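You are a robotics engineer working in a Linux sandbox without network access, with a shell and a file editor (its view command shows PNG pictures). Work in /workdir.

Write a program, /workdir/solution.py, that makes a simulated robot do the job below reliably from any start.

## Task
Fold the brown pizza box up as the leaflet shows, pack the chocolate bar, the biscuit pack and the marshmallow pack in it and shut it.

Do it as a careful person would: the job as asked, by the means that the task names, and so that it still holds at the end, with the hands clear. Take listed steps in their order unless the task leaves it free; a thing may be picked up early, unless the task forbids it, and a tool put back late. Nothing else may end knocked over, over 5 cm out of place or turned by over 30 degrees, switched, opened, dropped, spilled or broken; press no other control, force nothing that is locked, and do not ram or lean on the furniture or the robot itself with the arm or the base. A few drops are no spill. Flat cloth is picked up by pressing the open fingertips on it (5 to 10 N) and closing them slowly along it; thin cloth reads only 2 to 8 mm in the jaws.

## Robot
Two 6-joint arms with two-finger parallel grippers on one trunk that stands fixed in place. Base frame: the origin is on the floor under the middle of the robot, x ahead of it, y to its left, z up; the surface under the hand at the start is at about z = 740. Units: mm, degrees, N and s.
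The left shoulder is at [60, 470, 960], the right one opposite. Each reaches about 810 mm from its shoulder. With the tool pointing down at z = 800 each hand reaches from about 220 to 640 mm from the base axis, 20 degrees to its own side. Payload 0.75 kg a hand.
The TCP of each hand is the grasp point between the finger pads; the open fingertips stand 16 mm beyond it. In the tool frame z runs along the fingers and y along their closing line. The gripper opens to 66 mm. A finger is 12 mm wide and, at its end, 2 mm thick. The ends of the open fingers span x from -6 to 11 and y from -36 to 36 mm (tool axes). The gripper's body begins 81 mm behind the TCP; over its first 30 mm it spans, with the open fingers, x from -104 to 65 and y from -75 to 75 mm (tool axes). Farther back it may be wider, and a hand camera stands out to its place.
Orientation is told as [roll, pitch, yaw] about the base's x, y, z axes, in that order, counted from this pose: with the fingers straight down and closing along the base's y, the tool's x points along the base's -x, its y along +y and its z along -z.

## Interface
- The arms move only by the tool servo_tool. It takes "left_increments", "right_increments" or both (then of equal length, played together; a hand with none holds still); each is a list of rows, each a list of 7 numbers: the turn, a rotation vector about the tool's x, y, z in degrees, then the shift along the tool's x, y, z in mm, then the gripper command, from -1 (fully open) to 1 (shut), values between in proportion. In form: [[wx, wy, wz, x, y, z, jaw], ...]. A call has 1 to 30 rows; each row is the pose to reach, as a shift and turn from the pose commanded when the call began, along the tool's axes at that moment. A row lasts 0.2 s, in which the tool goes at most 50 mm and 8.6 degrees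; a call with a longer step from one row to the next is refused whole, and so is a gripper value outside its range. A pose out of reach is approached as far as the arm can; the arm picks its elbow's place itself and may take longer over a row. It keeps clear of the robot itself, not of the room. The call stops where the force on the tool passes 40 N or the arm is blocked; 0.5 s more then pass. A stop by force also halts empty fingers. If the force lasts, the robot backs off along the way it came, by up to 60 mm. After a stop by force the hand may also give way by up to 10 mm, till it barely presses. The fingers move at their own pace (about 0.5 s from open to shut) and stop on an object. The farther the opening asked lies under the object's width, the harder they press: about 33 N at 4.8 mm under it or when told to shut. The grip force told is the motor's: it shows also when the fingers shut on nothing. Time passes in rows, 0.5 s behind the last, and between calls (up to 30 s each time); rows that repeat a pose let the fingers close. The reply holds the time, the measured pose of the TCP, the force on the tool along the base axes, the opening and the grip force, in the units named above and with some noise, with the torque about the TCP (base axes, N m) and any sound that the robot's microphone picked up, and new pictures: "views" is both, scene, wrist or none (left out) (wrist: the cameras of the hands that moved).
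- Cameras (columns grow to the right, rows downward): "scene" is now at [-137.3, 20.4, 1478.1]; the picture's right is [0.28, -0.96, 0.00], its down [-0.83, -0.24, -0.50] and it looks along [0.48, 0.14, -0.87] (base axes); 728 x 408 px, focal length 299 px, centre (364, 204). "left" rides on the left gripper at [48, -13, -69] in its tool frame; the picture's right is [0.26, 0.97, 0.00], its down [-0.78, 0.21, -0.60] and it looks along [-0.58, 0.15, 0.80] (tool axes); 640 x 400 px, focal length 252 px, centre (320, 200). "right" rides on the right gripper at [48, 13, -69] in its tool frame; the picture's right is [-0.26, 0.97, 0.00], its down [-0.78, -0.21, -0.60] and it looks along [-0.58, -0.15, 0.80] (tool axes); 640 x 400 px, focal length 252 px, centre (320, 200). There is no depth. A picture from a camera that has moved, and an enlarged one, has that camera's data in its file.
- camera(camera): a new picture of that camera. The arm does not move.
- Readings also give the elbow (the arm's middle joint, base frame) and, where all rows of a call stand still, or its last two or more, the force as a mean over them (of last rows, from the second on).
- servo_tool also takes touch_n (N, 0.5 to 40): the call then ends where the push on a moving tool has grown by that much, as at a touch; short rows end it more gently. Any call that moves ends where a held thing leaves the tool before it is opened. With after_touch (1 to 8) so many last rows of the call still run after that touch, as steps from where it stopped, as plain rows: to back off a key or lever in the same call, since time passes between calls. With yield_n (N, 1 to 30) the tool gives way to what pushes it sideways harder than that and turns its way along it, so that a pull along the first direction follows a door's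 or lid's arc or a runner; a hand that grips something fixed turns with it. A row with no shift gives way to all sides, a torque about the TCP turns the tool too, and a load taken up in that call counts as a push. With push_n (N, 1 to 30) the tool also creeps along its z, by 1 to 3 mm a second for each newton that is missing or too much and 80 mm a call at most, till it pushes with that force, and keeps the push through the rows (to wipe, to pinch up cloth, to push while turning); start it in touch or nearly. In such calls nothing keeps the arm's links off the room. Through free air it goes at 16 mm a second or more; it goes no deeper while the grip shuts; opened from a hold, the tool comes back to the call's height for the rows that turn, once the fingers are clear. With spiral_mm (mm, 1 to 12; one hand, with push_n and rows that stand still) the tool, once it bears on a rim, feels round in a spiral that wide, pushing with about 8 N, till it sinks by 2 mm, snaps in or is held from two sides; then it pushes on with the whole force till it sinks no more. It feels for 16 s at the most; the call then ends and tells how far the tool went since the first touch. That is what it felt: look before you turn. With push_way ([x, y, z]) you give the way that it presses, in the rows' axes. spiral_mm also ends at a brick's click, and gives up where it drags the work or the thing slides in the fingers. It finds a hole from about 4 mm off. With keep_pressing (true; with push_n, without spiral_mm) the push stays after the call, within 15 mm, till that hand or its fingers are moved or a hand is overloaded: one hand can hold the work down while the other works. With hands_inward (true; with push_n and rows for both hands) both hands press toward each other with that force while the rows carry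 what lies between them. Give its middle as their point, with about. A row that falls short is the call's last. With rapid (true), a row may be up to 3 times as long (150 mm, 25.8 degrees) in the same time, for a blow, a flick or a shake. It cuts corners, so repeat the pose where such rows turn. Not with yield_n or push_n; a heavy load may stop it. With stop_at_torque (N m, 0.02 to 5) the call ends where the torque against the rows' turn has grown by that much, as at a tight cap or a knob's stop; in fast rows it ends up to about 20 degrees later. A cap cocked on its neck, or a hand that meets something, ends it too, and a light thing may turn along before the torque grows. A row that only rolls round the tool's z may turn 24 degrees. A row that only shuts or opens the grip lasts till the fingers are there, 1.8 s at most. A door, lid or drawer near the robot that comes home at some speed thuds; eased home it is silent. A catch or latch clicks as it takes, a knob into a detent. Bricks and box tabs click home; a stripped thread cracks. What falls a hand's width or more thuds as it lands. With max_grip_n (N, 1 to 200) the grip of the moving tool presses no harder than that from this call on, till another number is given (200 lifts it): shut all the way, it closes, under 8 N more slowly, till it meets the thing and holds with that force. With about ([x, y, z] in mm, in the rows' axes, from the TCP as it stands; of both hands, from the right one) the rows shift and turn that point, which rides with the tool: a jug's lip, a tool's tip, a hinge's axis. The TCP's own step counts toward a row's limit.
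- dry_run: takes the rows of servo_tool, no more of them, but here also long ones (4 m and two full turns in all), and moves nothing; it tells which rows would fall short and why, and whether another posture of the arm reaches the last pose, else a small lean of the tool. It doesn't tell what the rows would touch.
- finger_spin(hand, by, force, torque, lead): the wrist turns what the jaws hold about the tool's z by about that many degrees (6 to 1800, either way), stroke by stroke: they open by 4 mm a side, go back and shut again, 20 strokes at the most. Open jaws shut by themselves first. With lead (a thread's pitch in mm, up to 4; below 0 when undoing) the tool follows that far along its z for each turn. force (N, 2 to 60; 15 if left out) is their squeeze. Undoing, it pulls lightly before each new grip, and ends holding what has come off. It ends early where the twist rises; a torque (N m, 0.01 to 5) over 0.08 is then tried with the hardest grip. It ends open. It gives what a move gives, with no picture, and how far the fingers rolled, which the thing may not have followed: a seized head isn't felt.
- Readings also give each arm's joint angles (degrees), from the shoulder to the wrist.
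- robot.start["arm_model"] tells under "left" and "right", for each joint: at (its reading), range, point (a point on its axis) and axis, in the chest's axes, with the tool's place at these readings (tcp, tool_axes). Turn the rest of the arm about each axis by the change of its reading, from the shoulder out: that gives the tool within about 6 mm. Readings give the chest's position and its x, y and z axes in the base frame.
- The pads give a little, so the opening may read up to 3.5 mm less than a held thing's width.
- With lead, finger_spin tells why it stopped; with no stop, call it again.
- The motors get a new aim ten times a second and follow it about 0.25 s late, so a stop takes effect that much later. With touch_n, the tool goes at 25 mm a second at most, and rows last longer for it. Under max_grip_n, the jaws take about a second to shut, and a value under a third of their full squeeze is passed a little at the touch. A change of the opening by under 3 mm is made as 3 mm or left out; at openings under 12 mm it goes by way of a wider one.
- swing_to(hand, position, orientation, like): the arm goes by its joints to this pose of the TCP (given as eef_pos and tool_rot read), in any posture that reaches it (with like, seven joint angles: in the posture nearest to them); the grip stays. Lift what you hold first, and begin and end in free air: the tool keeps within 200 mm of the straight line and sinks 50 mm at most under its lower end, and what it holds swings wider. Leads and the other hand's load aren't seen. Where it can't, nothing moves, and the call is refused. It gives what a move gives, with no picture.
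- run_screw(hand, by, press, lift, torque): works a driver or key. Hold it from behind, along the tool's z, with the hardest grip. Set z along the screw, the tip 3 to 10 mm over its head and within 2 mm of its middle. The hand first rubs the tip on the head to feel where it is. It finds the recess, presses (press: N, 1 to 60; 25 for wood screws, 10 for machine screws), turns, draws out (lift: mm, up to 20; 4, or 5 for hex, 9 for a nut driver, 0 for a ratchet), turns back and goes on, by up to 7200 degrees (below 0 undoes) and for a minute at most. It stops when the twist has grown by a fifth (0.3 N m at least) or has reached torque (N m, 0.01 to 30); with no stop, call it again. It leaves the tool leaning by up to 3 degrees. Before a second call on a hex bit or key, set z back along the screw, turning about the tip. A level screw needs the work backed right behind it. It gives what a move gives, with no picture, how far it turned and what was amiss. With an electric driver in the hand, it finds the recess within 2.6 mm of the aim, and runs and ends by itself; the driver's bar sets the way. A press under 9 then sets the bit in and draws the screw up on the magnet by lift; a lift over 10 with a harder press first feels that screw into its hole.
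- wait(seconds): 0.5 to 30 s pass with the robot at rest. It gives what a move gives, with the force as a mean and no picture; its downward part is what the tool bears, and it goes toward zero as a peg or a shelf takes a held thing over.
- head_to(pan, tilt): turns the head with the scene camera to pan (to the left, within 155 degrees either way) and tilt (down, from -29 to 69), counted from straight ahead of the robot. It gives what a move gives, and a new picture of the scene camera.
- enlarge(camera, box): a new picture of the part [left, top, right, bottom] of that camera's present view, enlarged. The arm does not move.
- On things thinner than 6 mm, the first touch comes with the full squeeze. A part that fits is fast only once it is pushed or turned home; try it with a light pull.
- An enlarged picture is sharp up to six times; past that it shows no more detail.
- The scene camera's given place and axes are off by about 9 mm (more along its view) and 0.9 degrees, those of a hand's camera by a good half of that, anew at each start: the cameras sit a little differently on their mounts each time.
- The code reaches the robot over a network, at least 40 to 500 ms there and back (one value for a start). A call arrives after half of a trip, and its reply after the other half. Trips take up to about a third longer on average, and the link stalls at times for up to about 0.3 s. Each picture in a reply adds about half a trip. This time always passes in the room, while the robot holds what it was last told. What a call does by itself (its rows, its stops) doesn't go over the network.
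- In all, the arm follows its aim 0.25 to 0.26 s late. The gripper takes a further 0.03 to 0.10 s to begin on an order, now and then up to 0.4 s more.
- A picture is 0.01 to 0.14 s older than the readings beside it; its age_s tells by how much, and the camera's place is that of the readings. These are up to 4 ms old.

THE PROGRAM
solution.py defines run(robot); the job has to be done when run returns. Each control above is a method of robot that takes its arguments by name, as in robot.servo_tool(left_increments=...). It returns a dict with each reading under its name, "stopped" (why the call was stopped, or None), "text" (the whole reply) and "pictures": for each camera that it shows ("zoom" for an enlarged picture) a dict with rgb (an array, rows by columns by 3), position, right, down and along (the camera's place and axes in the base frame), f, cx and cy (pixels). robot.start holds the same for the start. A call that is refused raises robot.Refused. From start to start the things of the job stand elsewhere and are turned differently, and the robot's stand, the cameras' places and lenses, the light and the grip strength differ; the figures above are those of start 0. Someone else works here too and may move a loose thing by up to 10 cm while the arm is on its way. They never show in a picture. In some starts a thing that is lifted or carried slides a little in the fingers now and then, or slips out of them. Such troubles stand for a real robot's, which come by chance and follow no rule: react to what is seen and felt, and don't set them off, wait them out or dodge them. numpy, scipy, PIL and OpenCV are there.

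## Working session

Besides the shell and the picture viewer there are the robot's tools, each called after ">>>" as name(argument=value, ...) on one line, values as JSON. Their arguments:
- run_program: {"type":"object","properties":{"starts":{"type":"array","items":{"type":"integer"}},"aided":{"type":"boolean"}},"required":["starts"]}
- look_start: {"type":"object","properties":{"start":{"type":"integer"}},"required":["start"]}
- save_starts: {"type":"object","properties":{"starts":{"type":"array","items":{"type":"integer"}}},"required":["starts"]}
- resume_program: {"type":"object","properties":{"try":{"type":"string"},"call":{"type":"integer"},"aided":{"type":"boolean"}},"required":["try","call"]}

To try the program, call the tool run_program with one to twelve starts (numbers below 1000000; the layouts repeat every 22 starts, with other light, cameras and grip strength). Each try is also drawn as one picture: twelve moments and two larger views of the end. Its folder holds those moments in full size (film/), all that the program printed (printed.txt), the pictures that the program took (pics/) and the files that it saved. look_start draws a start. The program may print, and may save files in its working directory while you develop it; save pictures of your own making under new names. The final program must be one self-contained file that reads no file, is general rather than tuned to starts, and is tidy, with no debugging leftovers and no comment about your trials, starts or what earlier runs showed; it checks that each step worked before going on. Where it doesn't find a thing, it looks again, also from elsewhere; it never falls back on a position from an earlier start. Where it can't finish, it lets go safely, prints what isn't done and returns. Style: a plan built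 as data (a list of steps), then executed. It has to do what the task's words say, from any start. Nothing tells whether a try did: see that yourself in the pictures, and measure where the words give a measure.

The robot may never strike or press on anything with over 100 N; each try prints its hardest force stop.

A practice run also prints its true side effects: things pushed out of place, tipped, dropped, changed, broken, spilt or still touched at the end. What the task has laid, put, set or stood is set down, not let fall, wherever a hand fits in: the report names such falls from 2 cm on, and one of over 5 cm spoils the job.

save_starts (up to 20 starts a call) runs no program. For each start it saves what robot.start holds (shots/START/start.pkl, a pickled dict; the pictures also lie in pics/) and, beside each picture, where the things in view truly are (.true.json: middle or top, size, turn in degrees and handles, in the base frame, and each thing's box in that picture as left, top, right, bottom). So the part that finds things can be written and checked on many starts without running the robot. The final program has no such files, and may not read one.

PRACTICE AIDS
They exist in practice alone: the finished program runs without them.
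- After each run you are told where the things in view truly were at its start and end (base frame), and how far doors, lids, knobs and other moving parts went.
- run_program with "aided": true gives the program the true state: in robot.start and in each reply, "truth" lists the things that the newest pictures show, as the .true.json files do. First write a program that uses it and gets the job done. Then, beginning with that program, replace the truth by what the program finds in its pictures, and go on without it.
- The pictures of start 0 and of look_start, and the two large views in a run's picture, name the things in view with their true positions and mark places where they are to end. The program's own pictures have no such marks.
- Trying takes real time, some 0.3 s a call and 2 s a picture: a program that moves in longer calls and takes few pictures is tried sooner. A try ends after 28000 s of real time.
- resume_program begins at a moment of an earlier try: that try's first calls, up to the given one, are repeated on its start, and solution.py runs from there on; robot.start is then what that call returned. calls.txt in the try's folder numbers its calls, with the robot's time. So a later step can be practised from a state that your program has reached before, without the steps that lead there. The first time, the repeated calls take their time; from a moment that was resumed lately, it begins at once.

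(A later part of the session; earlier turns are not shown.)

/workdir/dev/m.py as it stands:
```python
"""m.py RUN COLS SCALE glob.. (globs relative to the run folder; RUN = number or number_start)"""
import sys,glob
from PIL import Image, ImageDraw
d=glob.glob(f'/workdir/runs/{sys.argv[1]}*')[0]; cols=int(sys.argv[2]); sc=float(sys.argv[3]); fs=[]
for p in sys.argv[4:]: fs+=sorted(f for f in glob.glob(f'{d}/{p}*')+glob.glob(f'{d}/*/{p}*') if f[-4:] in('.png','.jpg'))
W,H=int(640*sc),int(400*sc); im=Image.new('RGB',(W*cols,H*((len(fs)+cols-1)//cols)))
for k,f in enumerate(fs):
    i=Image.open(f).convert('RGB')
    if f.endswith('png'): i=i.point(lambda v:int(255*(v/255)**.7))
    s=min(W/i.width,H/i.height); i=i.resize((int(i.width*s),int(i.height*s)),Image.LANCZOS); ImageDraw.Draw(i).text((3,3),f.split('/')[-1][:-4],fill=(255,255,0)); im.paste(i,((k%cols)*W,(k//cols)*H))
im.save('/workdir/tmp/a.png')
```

>>> run_program(starts=[0,3,10,19], aided=true)

```text
start 0: the program ran to its end; ended at 569 s after 274 calls; force stops 0; side effects: none; picture: runs/068_start0/film.png
truly, at the start (base frame, mm): brown pizza box middle [374.0, -32.0, 741.0], turned 157.0 degrees; chocolate bar middle [315.0, 269.0, 748.0], turned -56.0 degrees; brown pizza box inside top [373.0, -34.0, 743.0], turned 157.0 degrees; biscuit pack middle [423.0, 298.0, 751.0], turned -69.0 degrees; marshmallow pack middle [528.0, 350.0, 751.0], turned 77.0 degrees; brown pizza box right side middle [266.0, 14.0, 741.0], turned to -0.0 degrees (shut 90.0, open 0.0); brown pizza box right back ear middle [219.0, -99.0, 741.0], turned to 0.0 degrees (shut 90.0, open 0.0); brown pizza box back wall middle [326.0, -145.0, 741.0], turned to -0.0 degrees (shut 90.0, open 0.0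); brown pizza box right front ear middle [314.0, 126.0, 741.0], turned to -0.0 degrees (shut 90.0, open 0.0); brown pizza box front wall middle [422.0, 81.0, 741.0], turned to -0.0 degrees (shut 90.0, open 0.0); brown pizza box inner wall middle [444.0, 133.0, 741.0], turned to 0.0 degrees (shut 90.0, open 0.0); brown pizza box wall top middle [433.0, 107.0, 741.0], turned to 0.0 degrees (shut 90.0, open 0.0); brown pizza box left side middle [482.0, -78.0, 741.0], turned to 0.0 degrees (shut 90.0, open 0.0); brown pizza box right lid wing middle [181.0, -214.0, 741.0], turned to 0.0 degrees (shut 90.0, open 0.0); brown pizza box left back ear middle [434.0, -190.0, 741.0], turned to 0.0 degrees (shut 90.0, open 0.0); brown pizza box lid middle [281.0, -252.0, 741.0], turned to -0.0 degrees (shut 90.0, open 0.0)
truly, at the end (base frame, mm): brown pizza box middle [431.0, -49.0, 742.0], turned 163.0 degrees; chocolate bar middle [315.0, 269.0, 748.0], turned -56.0 degrees; brown pizza box inside top [430.0, -51.0, 743.0], turned 163.0 degrees; biscuit pack middle [423.0, 298.0, 751.0], turned -69.0 degrees; marshmallow pack middle [528.0, 350.0, 751.0], turned 77.0 degrees; brown pizza box lid flap middle [328.0, -385.0, 741.0], turned to 0.0 degrees (shut 90.0, open 0.0); brown pizza box lid middle [361.0, -278.0, 741.0], turned to 0.0 degrees (shut 90.0, open 0.0); brown pizza box right lid wing middle [257.0, -250.0, 742.0], turned to 0.0 degrees (shut 90.0, open 0.0); brown pizza box left lid wing middle [462.0, -313.0, 742.0], turned to 0.0 degrees (shut 90.0, open 0.0); brown pizza box right front ear middle [355.0, 102.0, 742.0], turned to 0.0 degrees (shut 90.0, open 0.0); brown pizza box back wall middle [395.0, -166.0, 741.0], turned to -0.0 degrees (shut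 90.0, open 0.0); brown pizza box inner wall middle [484.0, 123.0, 742.0], turned to -0.0 degrees (shut 90.0, open 0.0); brown pizza box right back ear middle [283.0, -131.0, 742.0], turned to 0.0 degrees (shut 90.0, open 0.0); brown pizza box wall top middle [475.0, 95.0, 742.0], turned to 0.0 degrees (shut 90.0, open 0.0); brown pizza box left back ear middle [507.0, -200.0, 742.0], turned to 0.0 degrees (shut 90.0, open 0.0); brown pizza box front wall middle [467.0, 68.0, 742.0], turned to 0.0 degrees (shut 90.0, open 0.0)
truly, parts that move: brown pizza box right side turns from 90 (shut) to 0 (open) degrees: -0 at the start, -0 to -0 on the way, 0 at the end; brown pizza box right back ear turns from 90 (shut) to 0 (open) degrees: 0 at the start, 0 to 0 on the way, 0 at the end; brown pizza box back wall turns from 90 (shut) to 0 (open) degrees: -0 at the start, -0 to -0 on the way, -0 at the end; brown pizza box right front ear turns from 90 (shut) to 0 (open) degrees: -0 at the start, -0 to -0 on the way, 0 at the end; brown pizza box front wall turns from 90 (shut) to 0 (open) degrees: -0 at the start, -0 to -0 on the way, 0 at the end; brown pizza box inner wall turns from 90 (shut) to 0 (open) degrees: 0 at the start, 0 to 0 on the way, -0 at the end; brown pizza box wall top turns from 90 (shut) to 0 (open) degrees: 0 at the start, 0 to 0 on the way, 0 at the end; brown pizza box left side turns from 90 (shut) to 0 (open) degrees: 0 at the start, 0 to 0 on the way, 0 at the end
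find where the hands truly are: row 1 steps farther than a row can; nothing moved
stand the right side up: the box could not be brought within reach
stand the right side up: the box could not be brought within reach
stand the right side up: the box could not be brought within reach
stand the right side up: the box could not be brought within reach

start 3: the program ran to its end; ended at 251 s after 110 calls; force stops 0; side effects: none; picture: runs/068_start3/film.png
truly, at the start (base frame, mm): brown pizza box middle [472.0, -42.0, 741.0], turned -180.0 degrees; chocolate bar middle [362.0, 315.0, 748.0], turned -61.0 degrees; brown pizza box inside top [472.0, -44.0, 743.0], turned -180.0 degrees; biscuit pack middle [511.0, 312.0, 751.0], turned -92.0 degrees; marshmallow pack middle [621.0, 256.0, 751.0], turned 51.0 degrees; brown pizza box right side middle [355.0, -43.0, 741.0], turned to 0.0 degrees (shut 90.0, open 0.0); brown pizza box right back ear middle [356.0, -165.0, 741.0], turned to 0.0 degrees (shut 90.0, open 0.0); brown pizza box back wall middle [473.0, -165.0, 741.0], turned to -0.0 degrees (shut 90.0, open 0.0); brown pizza box right front ear middle [354.0, 79.0, 741.0], turned to -0.0 degrees (shut 90.0, open 0.0); brown pizza box right lid wing middle [367.0, -286.0, 741.0], turned to 0.0 degrees (shut 90.0, open 0.0); brown pizza box front wall middle [471.0, 80.0, 741.0], turned to -0.0 degrees (shut 90.0, open 0.0); brown pizza box inner wall middle [471.0, 137.0, 741.0], turned to 0.0 degrees (shut 90.0, open 0.0); brown pizza box wall top middle [471.0, 109.0, 741.0], turned to -0.0 degrees (shut 90.0, open 0.0); brown pizza box lid middle [474.0, -282.0, 741.0], turned to -0.0 degrees (shut 90.0, open 0.0); brown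 pizza box left side middle [589.0, -41.0, 741.0], turned to 0.0 degrees (shut 90.0, open 0.0); brown pizza box left back ear middle [590.0, -163.0, 741.0], turned to 0.0 degrees (shut 90.0, open 0.0)
truly, at the end (base frame, mm): brown pizza box middle [413.0, -60.0, 742.0], turned 176.0 degrees; chocolate bar middle [362.0, 315.0, 748.0], turned -61.0 degrees; brown pizza box inside top [413.0, -62.0, 743.0], turned 176.0 degrees; biscuit pack middle [511.0, 312.0, 751.0], turned -92.0 degrees; marshmallow pack middle [621.0, 256.0, 751.0], turned 51.0 degrees; brown pizza box lid flap middle [391.0, -411.0, 742.0], turned to 0.0 degrees (shut 90.0, open 0.0); brown pizza box right lid wing middle [291.0, -296.0, 742.0], turned to 0.3 degrees (shut 90.0, open 0.0); brown pizza box lid middle [398.0, -299.0, 741.0], turned to 0.1 degrees (shut 90.0, open 0.0); brown pizza box right back ear middle [295.0, -167.0, 767.0], turned to -43.4 degrees (shut 90.0, open 0.0); brown pizza box left lid wing middle [505.0, -309.0, 742.0], turned to 0.4 degrees (shut 90.0, open 0.0); brown pizza box back wall middle [405.0, -182.0, 742.0], turned to -0.1 degrees (shut 90.0, open 0.0); brown pizza box inner wall middle [424.0, 119.0, 742.0], turned to -0.0 degrees (shut 90.0, open 0.0); brown pizza box right front ear middle [309.0, 61.0, 767.0], turned to -43.0 degrees (shut 90.0, open 0.0); brown pizza box wall top middle [422.0, 91.0, 742.0], turned to -0.0 degrees (shut 90.0, open 0.0); brown pizza box left back ear middle [518.0, -180.0, 766.0], turned to -44.4 degrees (shut 90.0, open 0.0); brown pizza box front wall middle [420.0, 62.0, 742.0], turned to 0.1 degrees (shut 90.0, open 0.0)
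truly, parts that move: brown pizza box right side turns from 90 (shut) to 0 (open) degrees: 0 at the start, 0 to 161.9 on the way, 90.8 at the end; brown pizza box right back ear turns from 90 (shut) to 0 (open) degrees: 0 at the start, -77.3 to 0 on the way, -43.4 at the end; brown pizza box back wall turns from 90 (shut) to 0 (open) degrees: -0 at the start, -0.1 to 0.4 on the way, -0.1 at the end; brown pizza box right front ear turns from 90 (shut) to 0 (open) degrees: -0 at the start, -76.9 to -0 on the way, -43 at the end; brown pizza box right lid wing turns from 90 (shut) to 0 (open) degrees: 0 at the start, 0 to 0.3 on the way, 0.3 at the end; brown pizza box front wall turns from 90 (shut) to 0 (open) degrees: -0 at the start, -0 to 0.3 on the way, 0.1 at the end; brown pizza box inner wall turns from 90 (shut) to 0 (open) degrees: 0 at the start, 0 to 0 on the way, -0 at the end; brown pizza box wall top turns from 90 (shut) to 0 (open) degrees: -0 at the start, -0 to -0 on the way, -0 at the end

start 10: the program ran to its end; ended at 614 s after 265 calls; force stops 0; side effects: none; picture: runs/068_start10/film.png
truly, at the start (base frame, mm): brown pizza box middle [385.0, -90.0, 741.0], turned -157.0 degrees; chocolate bar middle [308.0, 230.0, 748.0], turned -3.0 degrees; brown pizza box inside top [386.0, -92.0, 743.0], turned -157.0 degrees; biscuit pack middle [371.0, 362.0, 751.0], turned -153.0 degrees; marshmallow pack middle [451.0, 258.0, 751.0], turned -4.0 degrees; brown pizza box right front ear middle [229.0, -24.0, 741.0], turned to -0.0 degrees (shut 90.0, open 0.0); brown pizza box front wall middle [337.0, 22.0, 741.0], turned to -0.0 degrees (shut 90.0, open 0.0); brown pizza box wall top middle [326.0, 49.0, 741.0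], turned to -0.0 degrees (shut 90.0, open 0.0); brown pizza box inner wall middle [314.0, 75.0, 741.0], turned to 0.0 degrees (shut 90.0, open 0.0); brown pizza box right side middle [277.0, -136.0, 741.0], turned to 0.0 degrees (shut 90.0, open 0.0); brown pizza box left front ear middle [444.0, 68.0, 741.0], turned to -0.0 degrees (shut 90.0, open 0.0); brown pizza box left side middle [493.0, -44.0, 741.0], turned to 0.0 degrees (shut 90.0, open 0.0); brown pizza box right back ear middle [325.0, -248.0, 741.0], turned to 0.0 degrees (shut 90.0, open 0.0); brown pizza box back wall middle [433.0, -203.0, 741.0], turned to -0.0 degrees (shut 90.0, open 0.0); brown pizza box left back ear middle [540.0, -156.0, 741.0], turned to 0.0 degrees (shut 90.0, open 0.0)
truly, at the end (base frame, mm): brown pizza box middle [418.0, -78.0, 742.0], turned -161.0 degrees; chocolate bar middle [308.0, 230.0, 748.0], turned -3.0 degrees; brown pizza box inside top [418.0, -79.0, 743.0], turned -161.0 degrees; biscuit pack middle [371.0, 362.0, 751.0], turned -153.0 degrees; marshmallow pack middle [451.0, 258.0, 751.0], turned -4.0 degrees; brown pizza box right lid wing middle [397.0, -342.0, 742.0], turned to 0.0 degrees (shut 90.0, open 0.0); brown pizza box right back ear middle [347.0, -231.0, 742.0], turned to 0.0 degrees (shut 90.0, open 0.0); brown pizza box inner wall middle [359.0, 92.0, 742.0], turned to -0.0 degrees (shut 90.0, open 0.0); brown pizza box lid middle [497.0, -303.0, 741.0], turned to 0.0 degrees (shut 90.0, open 0.0); brown pizza box lid flap middle [534.0, -410.0, 742.0], turned to 0.0 degrees (shut 90.0, open 0.0); brown pizza box wall top middle [368.0, 65.0, 742.0], turned to -0.0 degrees (shut 90.0, open 0.0); brown pizza box back wall middle [458.0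, -193.0, 741.0], turned to -0.0 degrees (shut 90.0, open 0.0); brown pizza box right side middle [307.0, -116.0, 742.0], turned to 0.0 degrees (shut 90.0, open 0.0); brown pizza box front wall middle [378.0, 38.0, 742.0], turned to 0.0 degrees (shut 90.0, open 0.0); brown pizza box left front ear middle [488.0, 77.0, 742.0], turned to 0.0 degrees (shut 90.0, open 0.0)
truly, parts that move: brown pizza box right front ear turns from 90 (shut) to 0 (open) degrees: -0 at the start, -0 to -0 on the way, 0 at the end; brown pizza box front wall turns from 90 (shut) to 0 (open) degrees: -0 at the start, -0 to 0.1 on the way, 0 at the end; brown pizza box wall top turns from 90 (shut) to 0 (open) degrees: -0 at the start, -0 to -0 on the way, -0 at the end; brown pizza box inner wall turns from 90 (shut) to 0 (open) degrees: 0 at the start, 0 to 0 on the way, -0 at the end; brown pizza box right side turns from 90 (shut) to 0 (open) degrees: 0 at the start, 0 to 0 on the way, 0 at the end; brown pizza box left front ear turns from 90 (shut) to 0 (open) degrees: -0 at the start, -0 to -0 on the way, 0 at the end; brown pizza box left side turns from 90 (shut) to 0 (open) degrees: 0 at the start, 0 to 0 on the way, 0 at the end; brown pizza box right back ear turns from 90 (shut) to 0 (open) degrees: 0 at the start, 0 to 0 on the way, 0 at the end
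stand the right side up: the box could not be brought within reach
stand the right side up: the box could not be brought within reach
stand the right side up: the box could not be brought within reach
stand the right side up: the box could not be brought within reach

start 19: the program ran to its end; ended at 662 s after 269 calls; force stops 0; side effects: none; picture: runs/068_start19/film.png
truly, at the start (base frame, mm): brown pizza box middle [412.0, -27.0, 741.0], turned 146.0 degrees; chocolate bar middle [323.0, 265.0, 748.0], turned 82.0 degrees; brown pizza box inside top [411.0, -28.0, 743.0], turned 146.0 degrees; biscuit pack middle [432.0, 344.0, 751.0], turned -48.0 degrees; marshmallow pack middle [599.0, 239.0, 751.0], turned 146.0 degrees; brown pizza box right back ear middle [247.0, -63.0, 741.0], turned to 0.0 degrees (shut 90.0, open 0.0); brown pizza box right side middle [315.0, 38.0, 741.0], turned to -0.0 degrees (shut 90.0, open 0.0); brown pizza box back wall middle [344.0, -128.0, 741.0], turned to -0.0 degrees (shut 90.0, open 0.0); brown pizza box right front ear middle [383.0, 140.0, 741.0], turned to -0.0 degrees (shut 90.0, open 0.0); brown pizza box right lid wing middle [188.0, -169.0, 741.0], turned to 0.0 degrees (shut 90.0, open 0.0); brown pizza box lid middle [279.0, -226.0, 741.0], turned to -0.0 degrees (shut 90.0, open 0.0); brown pizza box inner wall middle [512.0, 122.0, 741.0], turned to 0.0 degrees (shut 90.0, open 0.0); brown pizza box wall top middle [496.0, 99.0, 741.0], turned to -0.0 degrees (shut 90.0, open 0.0); brown pizza box front wall middle [480.0, 75.0, 741.0], turned to -0.0 degrees (shut 90.0, open 0.0); brown pizza box left back ear middle [441.0, -193.0, 741.0], turned to 0.0 degrees (shut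 90.0, open 0.0); brown pizza box left side middle [509.0, -92.0, 741.0], turned to 0.0 degrees (shut 90.0, open 0.0)
truly, at the end (base frame, mm): brown pizza box middle [435.0, -50.0, 742.0], turned 148.0 degrees; chocolate bar middle [323.0, 265.0, 748.0], turned 82.0 degrees; brown pizza box inside top [434.0, -51.0, 743.0], turned 148.0 degrees; biscuit pack middle [432.0, 344.0, 751.0], turned -48.0 degrees; marshmallow pack middle [599.0, 239.0, 751.0], turned 146.0 degrees; brown pizza box lid flap middle [251.0, -350.0, 741.0], turned to 0.0 degrees (shut 90.0, open 0.0); brown pizza box left lid wing middle [399.0, -313.0, 742.0], turned to 0.0 degrees (shut 90.0, open 0.0); brown pizza box lid middle [310.0, -254.0, 741.0], turned to -0.0 degrees (shut 90.0, open 0.0); brown pizza box right lid wing middle [217.0, -201.0, 742.0], turned to 0.0 degrees (shut 90.0, open 0.0); brown pizza box right front ear middle [399.0, 116.0, 742.0], turned to 0.0 degrees (shut 90.0, open 0.0); brown pizza box left back ear middle [471.0, -215.0, 742.0], turned to 0.0 degrees (shut 90.0, open 0.0); brown pizza box back wall middle [371.0, -154.0, 742.0], turned to 0.0 degrees (shut 90.0, open 0.0); brown pizza box inner wall middle [529.0, 103.0, 742.0], turned to -0.0 degrees (shut 90.0, open 0.0); brown pizza box right back ear middle [271.0, -92.0, 742.0], turned to 0.0 degrees (shut 90.0, open 0.0); brown pizza box wall top middle [514.0, 79.0, 742.0], turned to 0.0 degrees (shut 90.0, open 0.0); brown pizza box right side middle [335.0, 12.0, 742.0], turned to 0.0 degrees (shut 90.0, open 0.0)
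truly, parts that move: brown pizza box right back ear turns from 90 (shut) to 0 (open) degrees: 0 at the start, 0 to 0 on the way, 0 at the end; brown pizza box right side turns from 90 (shut) to 0 (open) degrees: -0 at the start, -0 to -0 on the way, 0 at the end; brown pizza box back wall turns from 90 (shut) to 0 (open) degrees: -0 at the start, -0 to -0 on the way, 0 at the end; brown pizza box right front ear turns from 90 (shut) to 0 (open) degrees: -0 at the start, -0 to -0 on the way, 0 at the end; brown pizza box right lid wing turns from 90 (shut) to 0 (open) degrees: 0 at the start, 0 to 0 on the way, 0 at the end; brown pizza box lid turns from 90 (shut) to 0 (open) degrees: -0 at the start, -0 to -0 on the way, -0 at the end; brown pizza box inner wall turns from 90 (shut) to 0 (open) degrees: 0 at the start, 0 to 0 on the way, -0 at the end; brown pizza box wall top turns from 90 (shut) to 0 (open) degrees: -0 at the start, -0 to -0 on the way, 0 at the end
stand the right side up: the box could not be brought within reach
stand the right side up: the box could not be brought within reach
stand the right side up: the box could not be brought within reach
stand the right side up: the box could not be brought within reach
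```

```bash
cd /workdir; ls -d runs/068* runs/069* runs/07* 2>/dev/null
```

```text
runs/068_start0
runs/068_start10
runs/068_start19
runs/068_start3
```

```bash
cd /workdir; for d in runs/068*; do echo $d $(ls -l --time-style=+%T $d/ck00.pkl $d/log.txt $d/film.png | awk '{print $6}'); done; ./L 068_start19 170 | grep -v TEXT | head -24; ./L 068_start0 200 | grep -v TEXT | head -12;  ./L 068_start3 200 | grep -v TEXT | grep -v glanced
```

```text
runs/068_start0 05:15:56 00:00:00 05:24:50
runs/068_start10 05:15:57 00:00:00 05:24:52
runs/068_start19 05:15:57 00:00:00 05:26:12
runs/068_start3 05:15:55 00:00:00 05:20:20
0 == 0 find the blank t 0.0
3 sought box [408.1 -25. 146.9] 0.62 [412.0, -27.0, 741.0] 146.0 0 
3 ck0 box [408.1 -25. 146.9] 0.62 [412.0, -27.0, 741.0] 146.0 0 
3 == 1 find where the hands truly are t 6.0
9 (array([97, 100, 97, 94, 100], dtype=int32), array([0.2, -0.1, 0. , 0.1, 1.2, -0.2, 0.8, 0.9, -5.5, 0.2, 0.2, 0.1])) (array([92, 97, 97, 93, 97], dtype=int32), array([-
10 ck1 box [411.4 -23.8 146.5] 0.63 [412.0, -27.0, 741.0] 146.0 0 
10 == 2 stand the right side up t 35.8
14 sought box [411.4 -23.9 146.5] 0.56 [412.0, -27.0, 741.0] 146.0 0 
15 drag r [-32 23 2] [34 23 2] F [0 0 8] w 65.9 g 0.0
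16 dragged [10.6 -26.2 25. ] [7.4 -9.3 0. ] [0.4 2.5 4. ]
17 dragged [10.6 -26.2 25. ] [2.5 -3. -0. ] [-1.9 2. 4.4]
18 dragged [10.6 -26.2 25. ] [-2.3 2. 0. ] [-3.5 0. 5.5]
23 sought box [430.7 -35.3 145.2] 0.65 [431.0, -38.0, 742.0] 145.0 0 
23 dragged box [430.7 -35.3 145.2] 0.65 [431.0, -38.0, 742.0] 145.0 0 
26 drag r [-33 24 2] [33 24 2] F [0 2 7] w 65.9 g 0.1
27 dragged [-8.7 -14.7 25. ] [1.9 -5.6 -0. ] [-1.2 1.4 5.6]
28 dragged [-8.7 -14.7 25. ] [2.2 -2.3 -0. ] [-1.6 0.5 3.6]
29 dragged [-8.7 -14.7 25. ] [1.4 -0.7 -0. ] [1. 4.3 5.5]
34 sought box [428.8 -46.4 145.5] 0.65 [429.0, -49.0, 742.0] 145.0 0 
34 dragged box [428.8 -46.4 145.5] 0.65 [429.0, -49.0, 742.0] 145.0 0 
37 drag r [-35 23 2] [31 23 2] F [0 4 7] w 65.9 g 0.1
38 dragged [-6.8 -3.6 25. ] [1. 0.3 -0. ] [-2.5 -3.5 8.4]
43 sought box [431.7 -44.1 145.6] 0.66 [432.0, -47.0, 742.0] 145.0 0 
43 dragged box [431.7 -44.1 145.6] 0.66 [432.0, -47.0, 742.0] 145.0 0 
0 == 0 find the blank t 0.0
3 sought box [381.8 -26.9 157.5] 0.72 [374.0, -32.0, 741.0] 157.0 0 
3 ck0 box [381.8 -26.9 157.5] 0.72 [374.0, -32.0, 741.0] 157.0 0 
3 == 1 find where the hands truly are t 5.5
4 TROUBLE perform calibrate move call call _answer Refused: row 1 steps farther than a row can; nothing moved
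4 exc l [75 -137 103] [46 -196 107] F [2 -1 0] w 66.0 g 0.1
4 exc r [-98 217 111] [-39 187 110] F [0 -1 1] w 66.0 g 0.2
4 box [375.8 -26.9 157.5] 0.88 [374.0, -32.0, 741.0] 157.0 0 
14 (array([96, 100, 84, 91, 97], dtype=int32), array([0.1, 0.4, -0.4, 1.2, 1.3, 3.8, 2.3, 0.2, -0.2, 0. , 0.4, -0.1])) (array([87, 92, 89, 87, 93], dtype=int32), array([1.3, 0.2, -0.4, -3.5, 0.7, 1.4,
15 ck1 box [373.5 -29.5 157. ] 0.71 [374.0, -32.0, 741.0] 157.0 0 
15 == 2 stand the right side up t 43.8
18 drag r [-33 21 4] [33 21 4] F [0 -4 8] w 66.0 g 0.0
0 == 0 find the blank t 0.0
3 sought box [476.2 -47.3 180.1] 0.99 [472.0, -42.0, 741.0] 180.0 0 
3 ck0 box [476.2 -47.3 180.1] 0.99 [472.0, -42.0, 741.0] 180.0 0 
3 == 1 find where the hands truly are t 5.2
9 (array([58, 62, 81, 88, 77], dtype=int32), array([-0.5, 0.2, -0.3, 1. , -0.8, 0.6, -4.1, 3.4, 4. , 0.6, 0.3, 0.1])) (array([73, 73, 77, 77, 79], dtype=int32), array([-0.7, -0. , -0.2, 1.5, 0.8, 0.4,
10 ck1 box [473.7 -44.3 180. ] 0.99 [472.0, -42.0, 741.0] 180.0 0 
10 == 2 stand the right side up t 34.1
14 drag r [34 20 2] [-31 19 2] F [-3 -1 10] w 65.5 g 0.0
15 dragged [-51.7 -5.7 1. ] [-11.1 8.6 0. ] [6.6 1.7 7.9]
16 dragged [-51.7 -5.7 1. ] [-3.5 5.5 -0. ] [3.1 -3.6 9.2]
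17 dragged [-51.7 -5.7 1. ] [-2. 3. 0.] [0.8 -6.6 10.1]
20 dragged box [433.4 -49.6 180.3] 0.99 [433.0, -48.0, 742.0] 181.0 0 
24 drag r [-31 21 3] [35 21 3] F [3 2 10] w 65.5 g 0.0
25 dragged [-11.4 -0.4 0.7] [-6. 3.8 0. ] [1.6 0.6 6.3]
26 dragged [-11.4 -0.4 0.7] [-4.3 4.4 0. ] [0.8 -2.9 8.2]
27 dragged [-11.4 -0.4 0.7] [-4.3 4.4 0. ] [3.5 -1.2 9.4]
30 dragged box [428.4 -53.7 180.4] 1.0 [428.0, -52.0, 742.0] 181.0 0 
30 base [0. -0.3 -0.9] [0. -0.9 0.3]
38 seat -2.3 -38 r [148 38 0] [82 38 2] F [-2 -3 19] w 65.9 g 0.1 rs 0.0
39 closed 61.1 r [143 40 0] [82 39 2] F [0 -1 23] w 60.8 g 8.9 rs 0.1
40 rolled 47.0 57.7 r [128 40 37] [85 38 4] F [7 7 25] w 54.6 g 8.9 rs 47.3
42 pried box [427.9 -54.2 180.6] 0.89 [427.0, -52.0, 741.0] 181.0 0 rs 20~1/20
43 pinched r [93 35 42] [89 35 42] F [3 3 1] w 4.3 g 17.2 rs 75.1
45 bent 130 r [63 39 30] [61 39 29] F [5 4 3] w 2.0 g 24.0 rs 128.6
47 bent 162 r [54 38 22] [47 38 16] F [5 8 26] w 9.1 g 9.9 rs 144.8
48 excess 6.9 r [54 38 22] [47 38 16] F [5 8 26] w 9.1 g 9.9 rs 145.7
50 excess 4.7 r [52 38 20] [45 38 14] F [1 1 25] w 9.0 g 9.4 rs 149.1
52 excess 3.4 r [51 38 19] [44 38 13] F [0 1 28] w 9.0 g 9.9 rs 151.6
54 excess 1.1 r [50 38 17] [44 38 11] F [1 1 28] w 8.7 g 9.2 rs 156.2
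56 excess -2.8 r [49 38 13] [42 38 6] F [-5 -4 25] w 9.9 g 10.4 rs 161.7
58 held r [49 38 12] [41 38 6] F [0 0 25] w 9.9 g 11.1 rs 161.9
60 bent 125 r [67 38 30] [65 38 29] F [-7 -3 1] w 2.5 g 8.0 rs 125.4
62 bent 90 r [94 37 37] [92 37 37] F [-3 -4 -1] w 2.0 g 24.0 rs 90.8
65 gauge right side 87.9 0.12 96.0 90.8
65 ck2 box [427.5 -56.5 179.7] 0.94 [427.0, -54.0, 742.0] 180.0 0 rfe -0~0/-43 rbe -0~0/-44 ls 0~0/1
65 == 3 stand the left side up t 154.1
65 base [0. -0.3 -1. ] [0. 1. -0.3]
72 seat -2.3 -29 r [-147 58 0] [-82 59 2] F [-1 -1 22] w 65.5 g 0.1 ls 1.2
73 closed 61.1 r [-142 59 0] [-82 59 2] F [-6 -2 21] w 59.8 g 8.8 ls 1.3
74 rolled 47.0 57.7 r [-115 62 27] [-85 63 4] F [4 2 14] w 37.8 g 0.1 ls 7.9
81 seat -2.3 -29 r [-147 58 0] [-81 58 2] F [-10 -6 19] w 65.2 g 0.1 ls 7.9
82 closed 61.1 r [-141 59 0] [-81 59 2] F [-9 -5 20] w 60.1 g 10.7 ls 8.1
83 rolled 47.0 57.7 r [-122 63 33] [-85 62 4] F [0 1 12] w 47.6 g 10.2 ls 45.4
85 pried box [414.1 -59.8 176.4] 0.99 [414.0, -58.0, 742.0] 177.0 0 rfe -0~0/-43 rbe -0~0/-43 ls 18~1/18
86 pinched r [-95 59 38] [-88 58 38] F [-8 -6 -2] w 6.9 g 16.3 ls 65.5
88 bent 130 r [-63 57 31] [-62 57 30] F [0 0 0] w 2.2 g 24.5 ls 126.3
90 bent 162 r [-57 57 23] [-53 57 20] F [-1 1 19] w 4.6 g 10.3 ls 142.8
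91 excess 7.8 r [-57 57 23] [-53 57 20] F [-1 1 19] w 4.6 g 10.3 ls 143.5
93 excess 6.3 r [-56 57 22] [-52 57 18] F [0 0 21] w 5.3 g 10.7 ls 145.5
95 excess 4.8 r [-54 58 20] [-49 58 16] F [-3 -1 21] w 6.3 g 10.5 ls 148.7
97 excess 3.6 r [-54 58 19] [-48 58 15] F [-2 0 24] w 6.9 g 10.7 ls 151.0
99 excess 0.9 r [-51 58 16] [-45 58 11] F [-5 -3 24] w 8.5 g 10.7 ls 156.8
101 excess -2.5 r [-49 59 13] [-40 60 6] F [-4 -3 25] w 11.8 g 9.7 ls 162.2
103 held r [-49 59 13] [-40 60 6] F [-1 0 25] w 11.1 g 9.1 ls 162.4
105 bent 125 r [-66 58 30] [-64 58 29] F [0 1 2] w 2.5 g 7.9 ls 124.8
107 bent 90 r [-92 60 41] [-90 60 41] F [0 0 1] w 2.0 g 24.1 ls 88.4
110 gauge left side 89.6 0.1 90.8 88.4
110 ck3 box [413.4 -62. 176.1] 0.84 [413.0, -60.0, 742.0] 176.0 0 rs 88~3/91 rfe -0~0/-43 rbe -0~0/-43 lfe 0~0/-44 lbe -0~0/-44
110 END t 250.0
```

```bash
cd /workdir; python3 dev/m.py 068_start19 2 1 fit003 fit010 fit009
```

```text
(no output)
```

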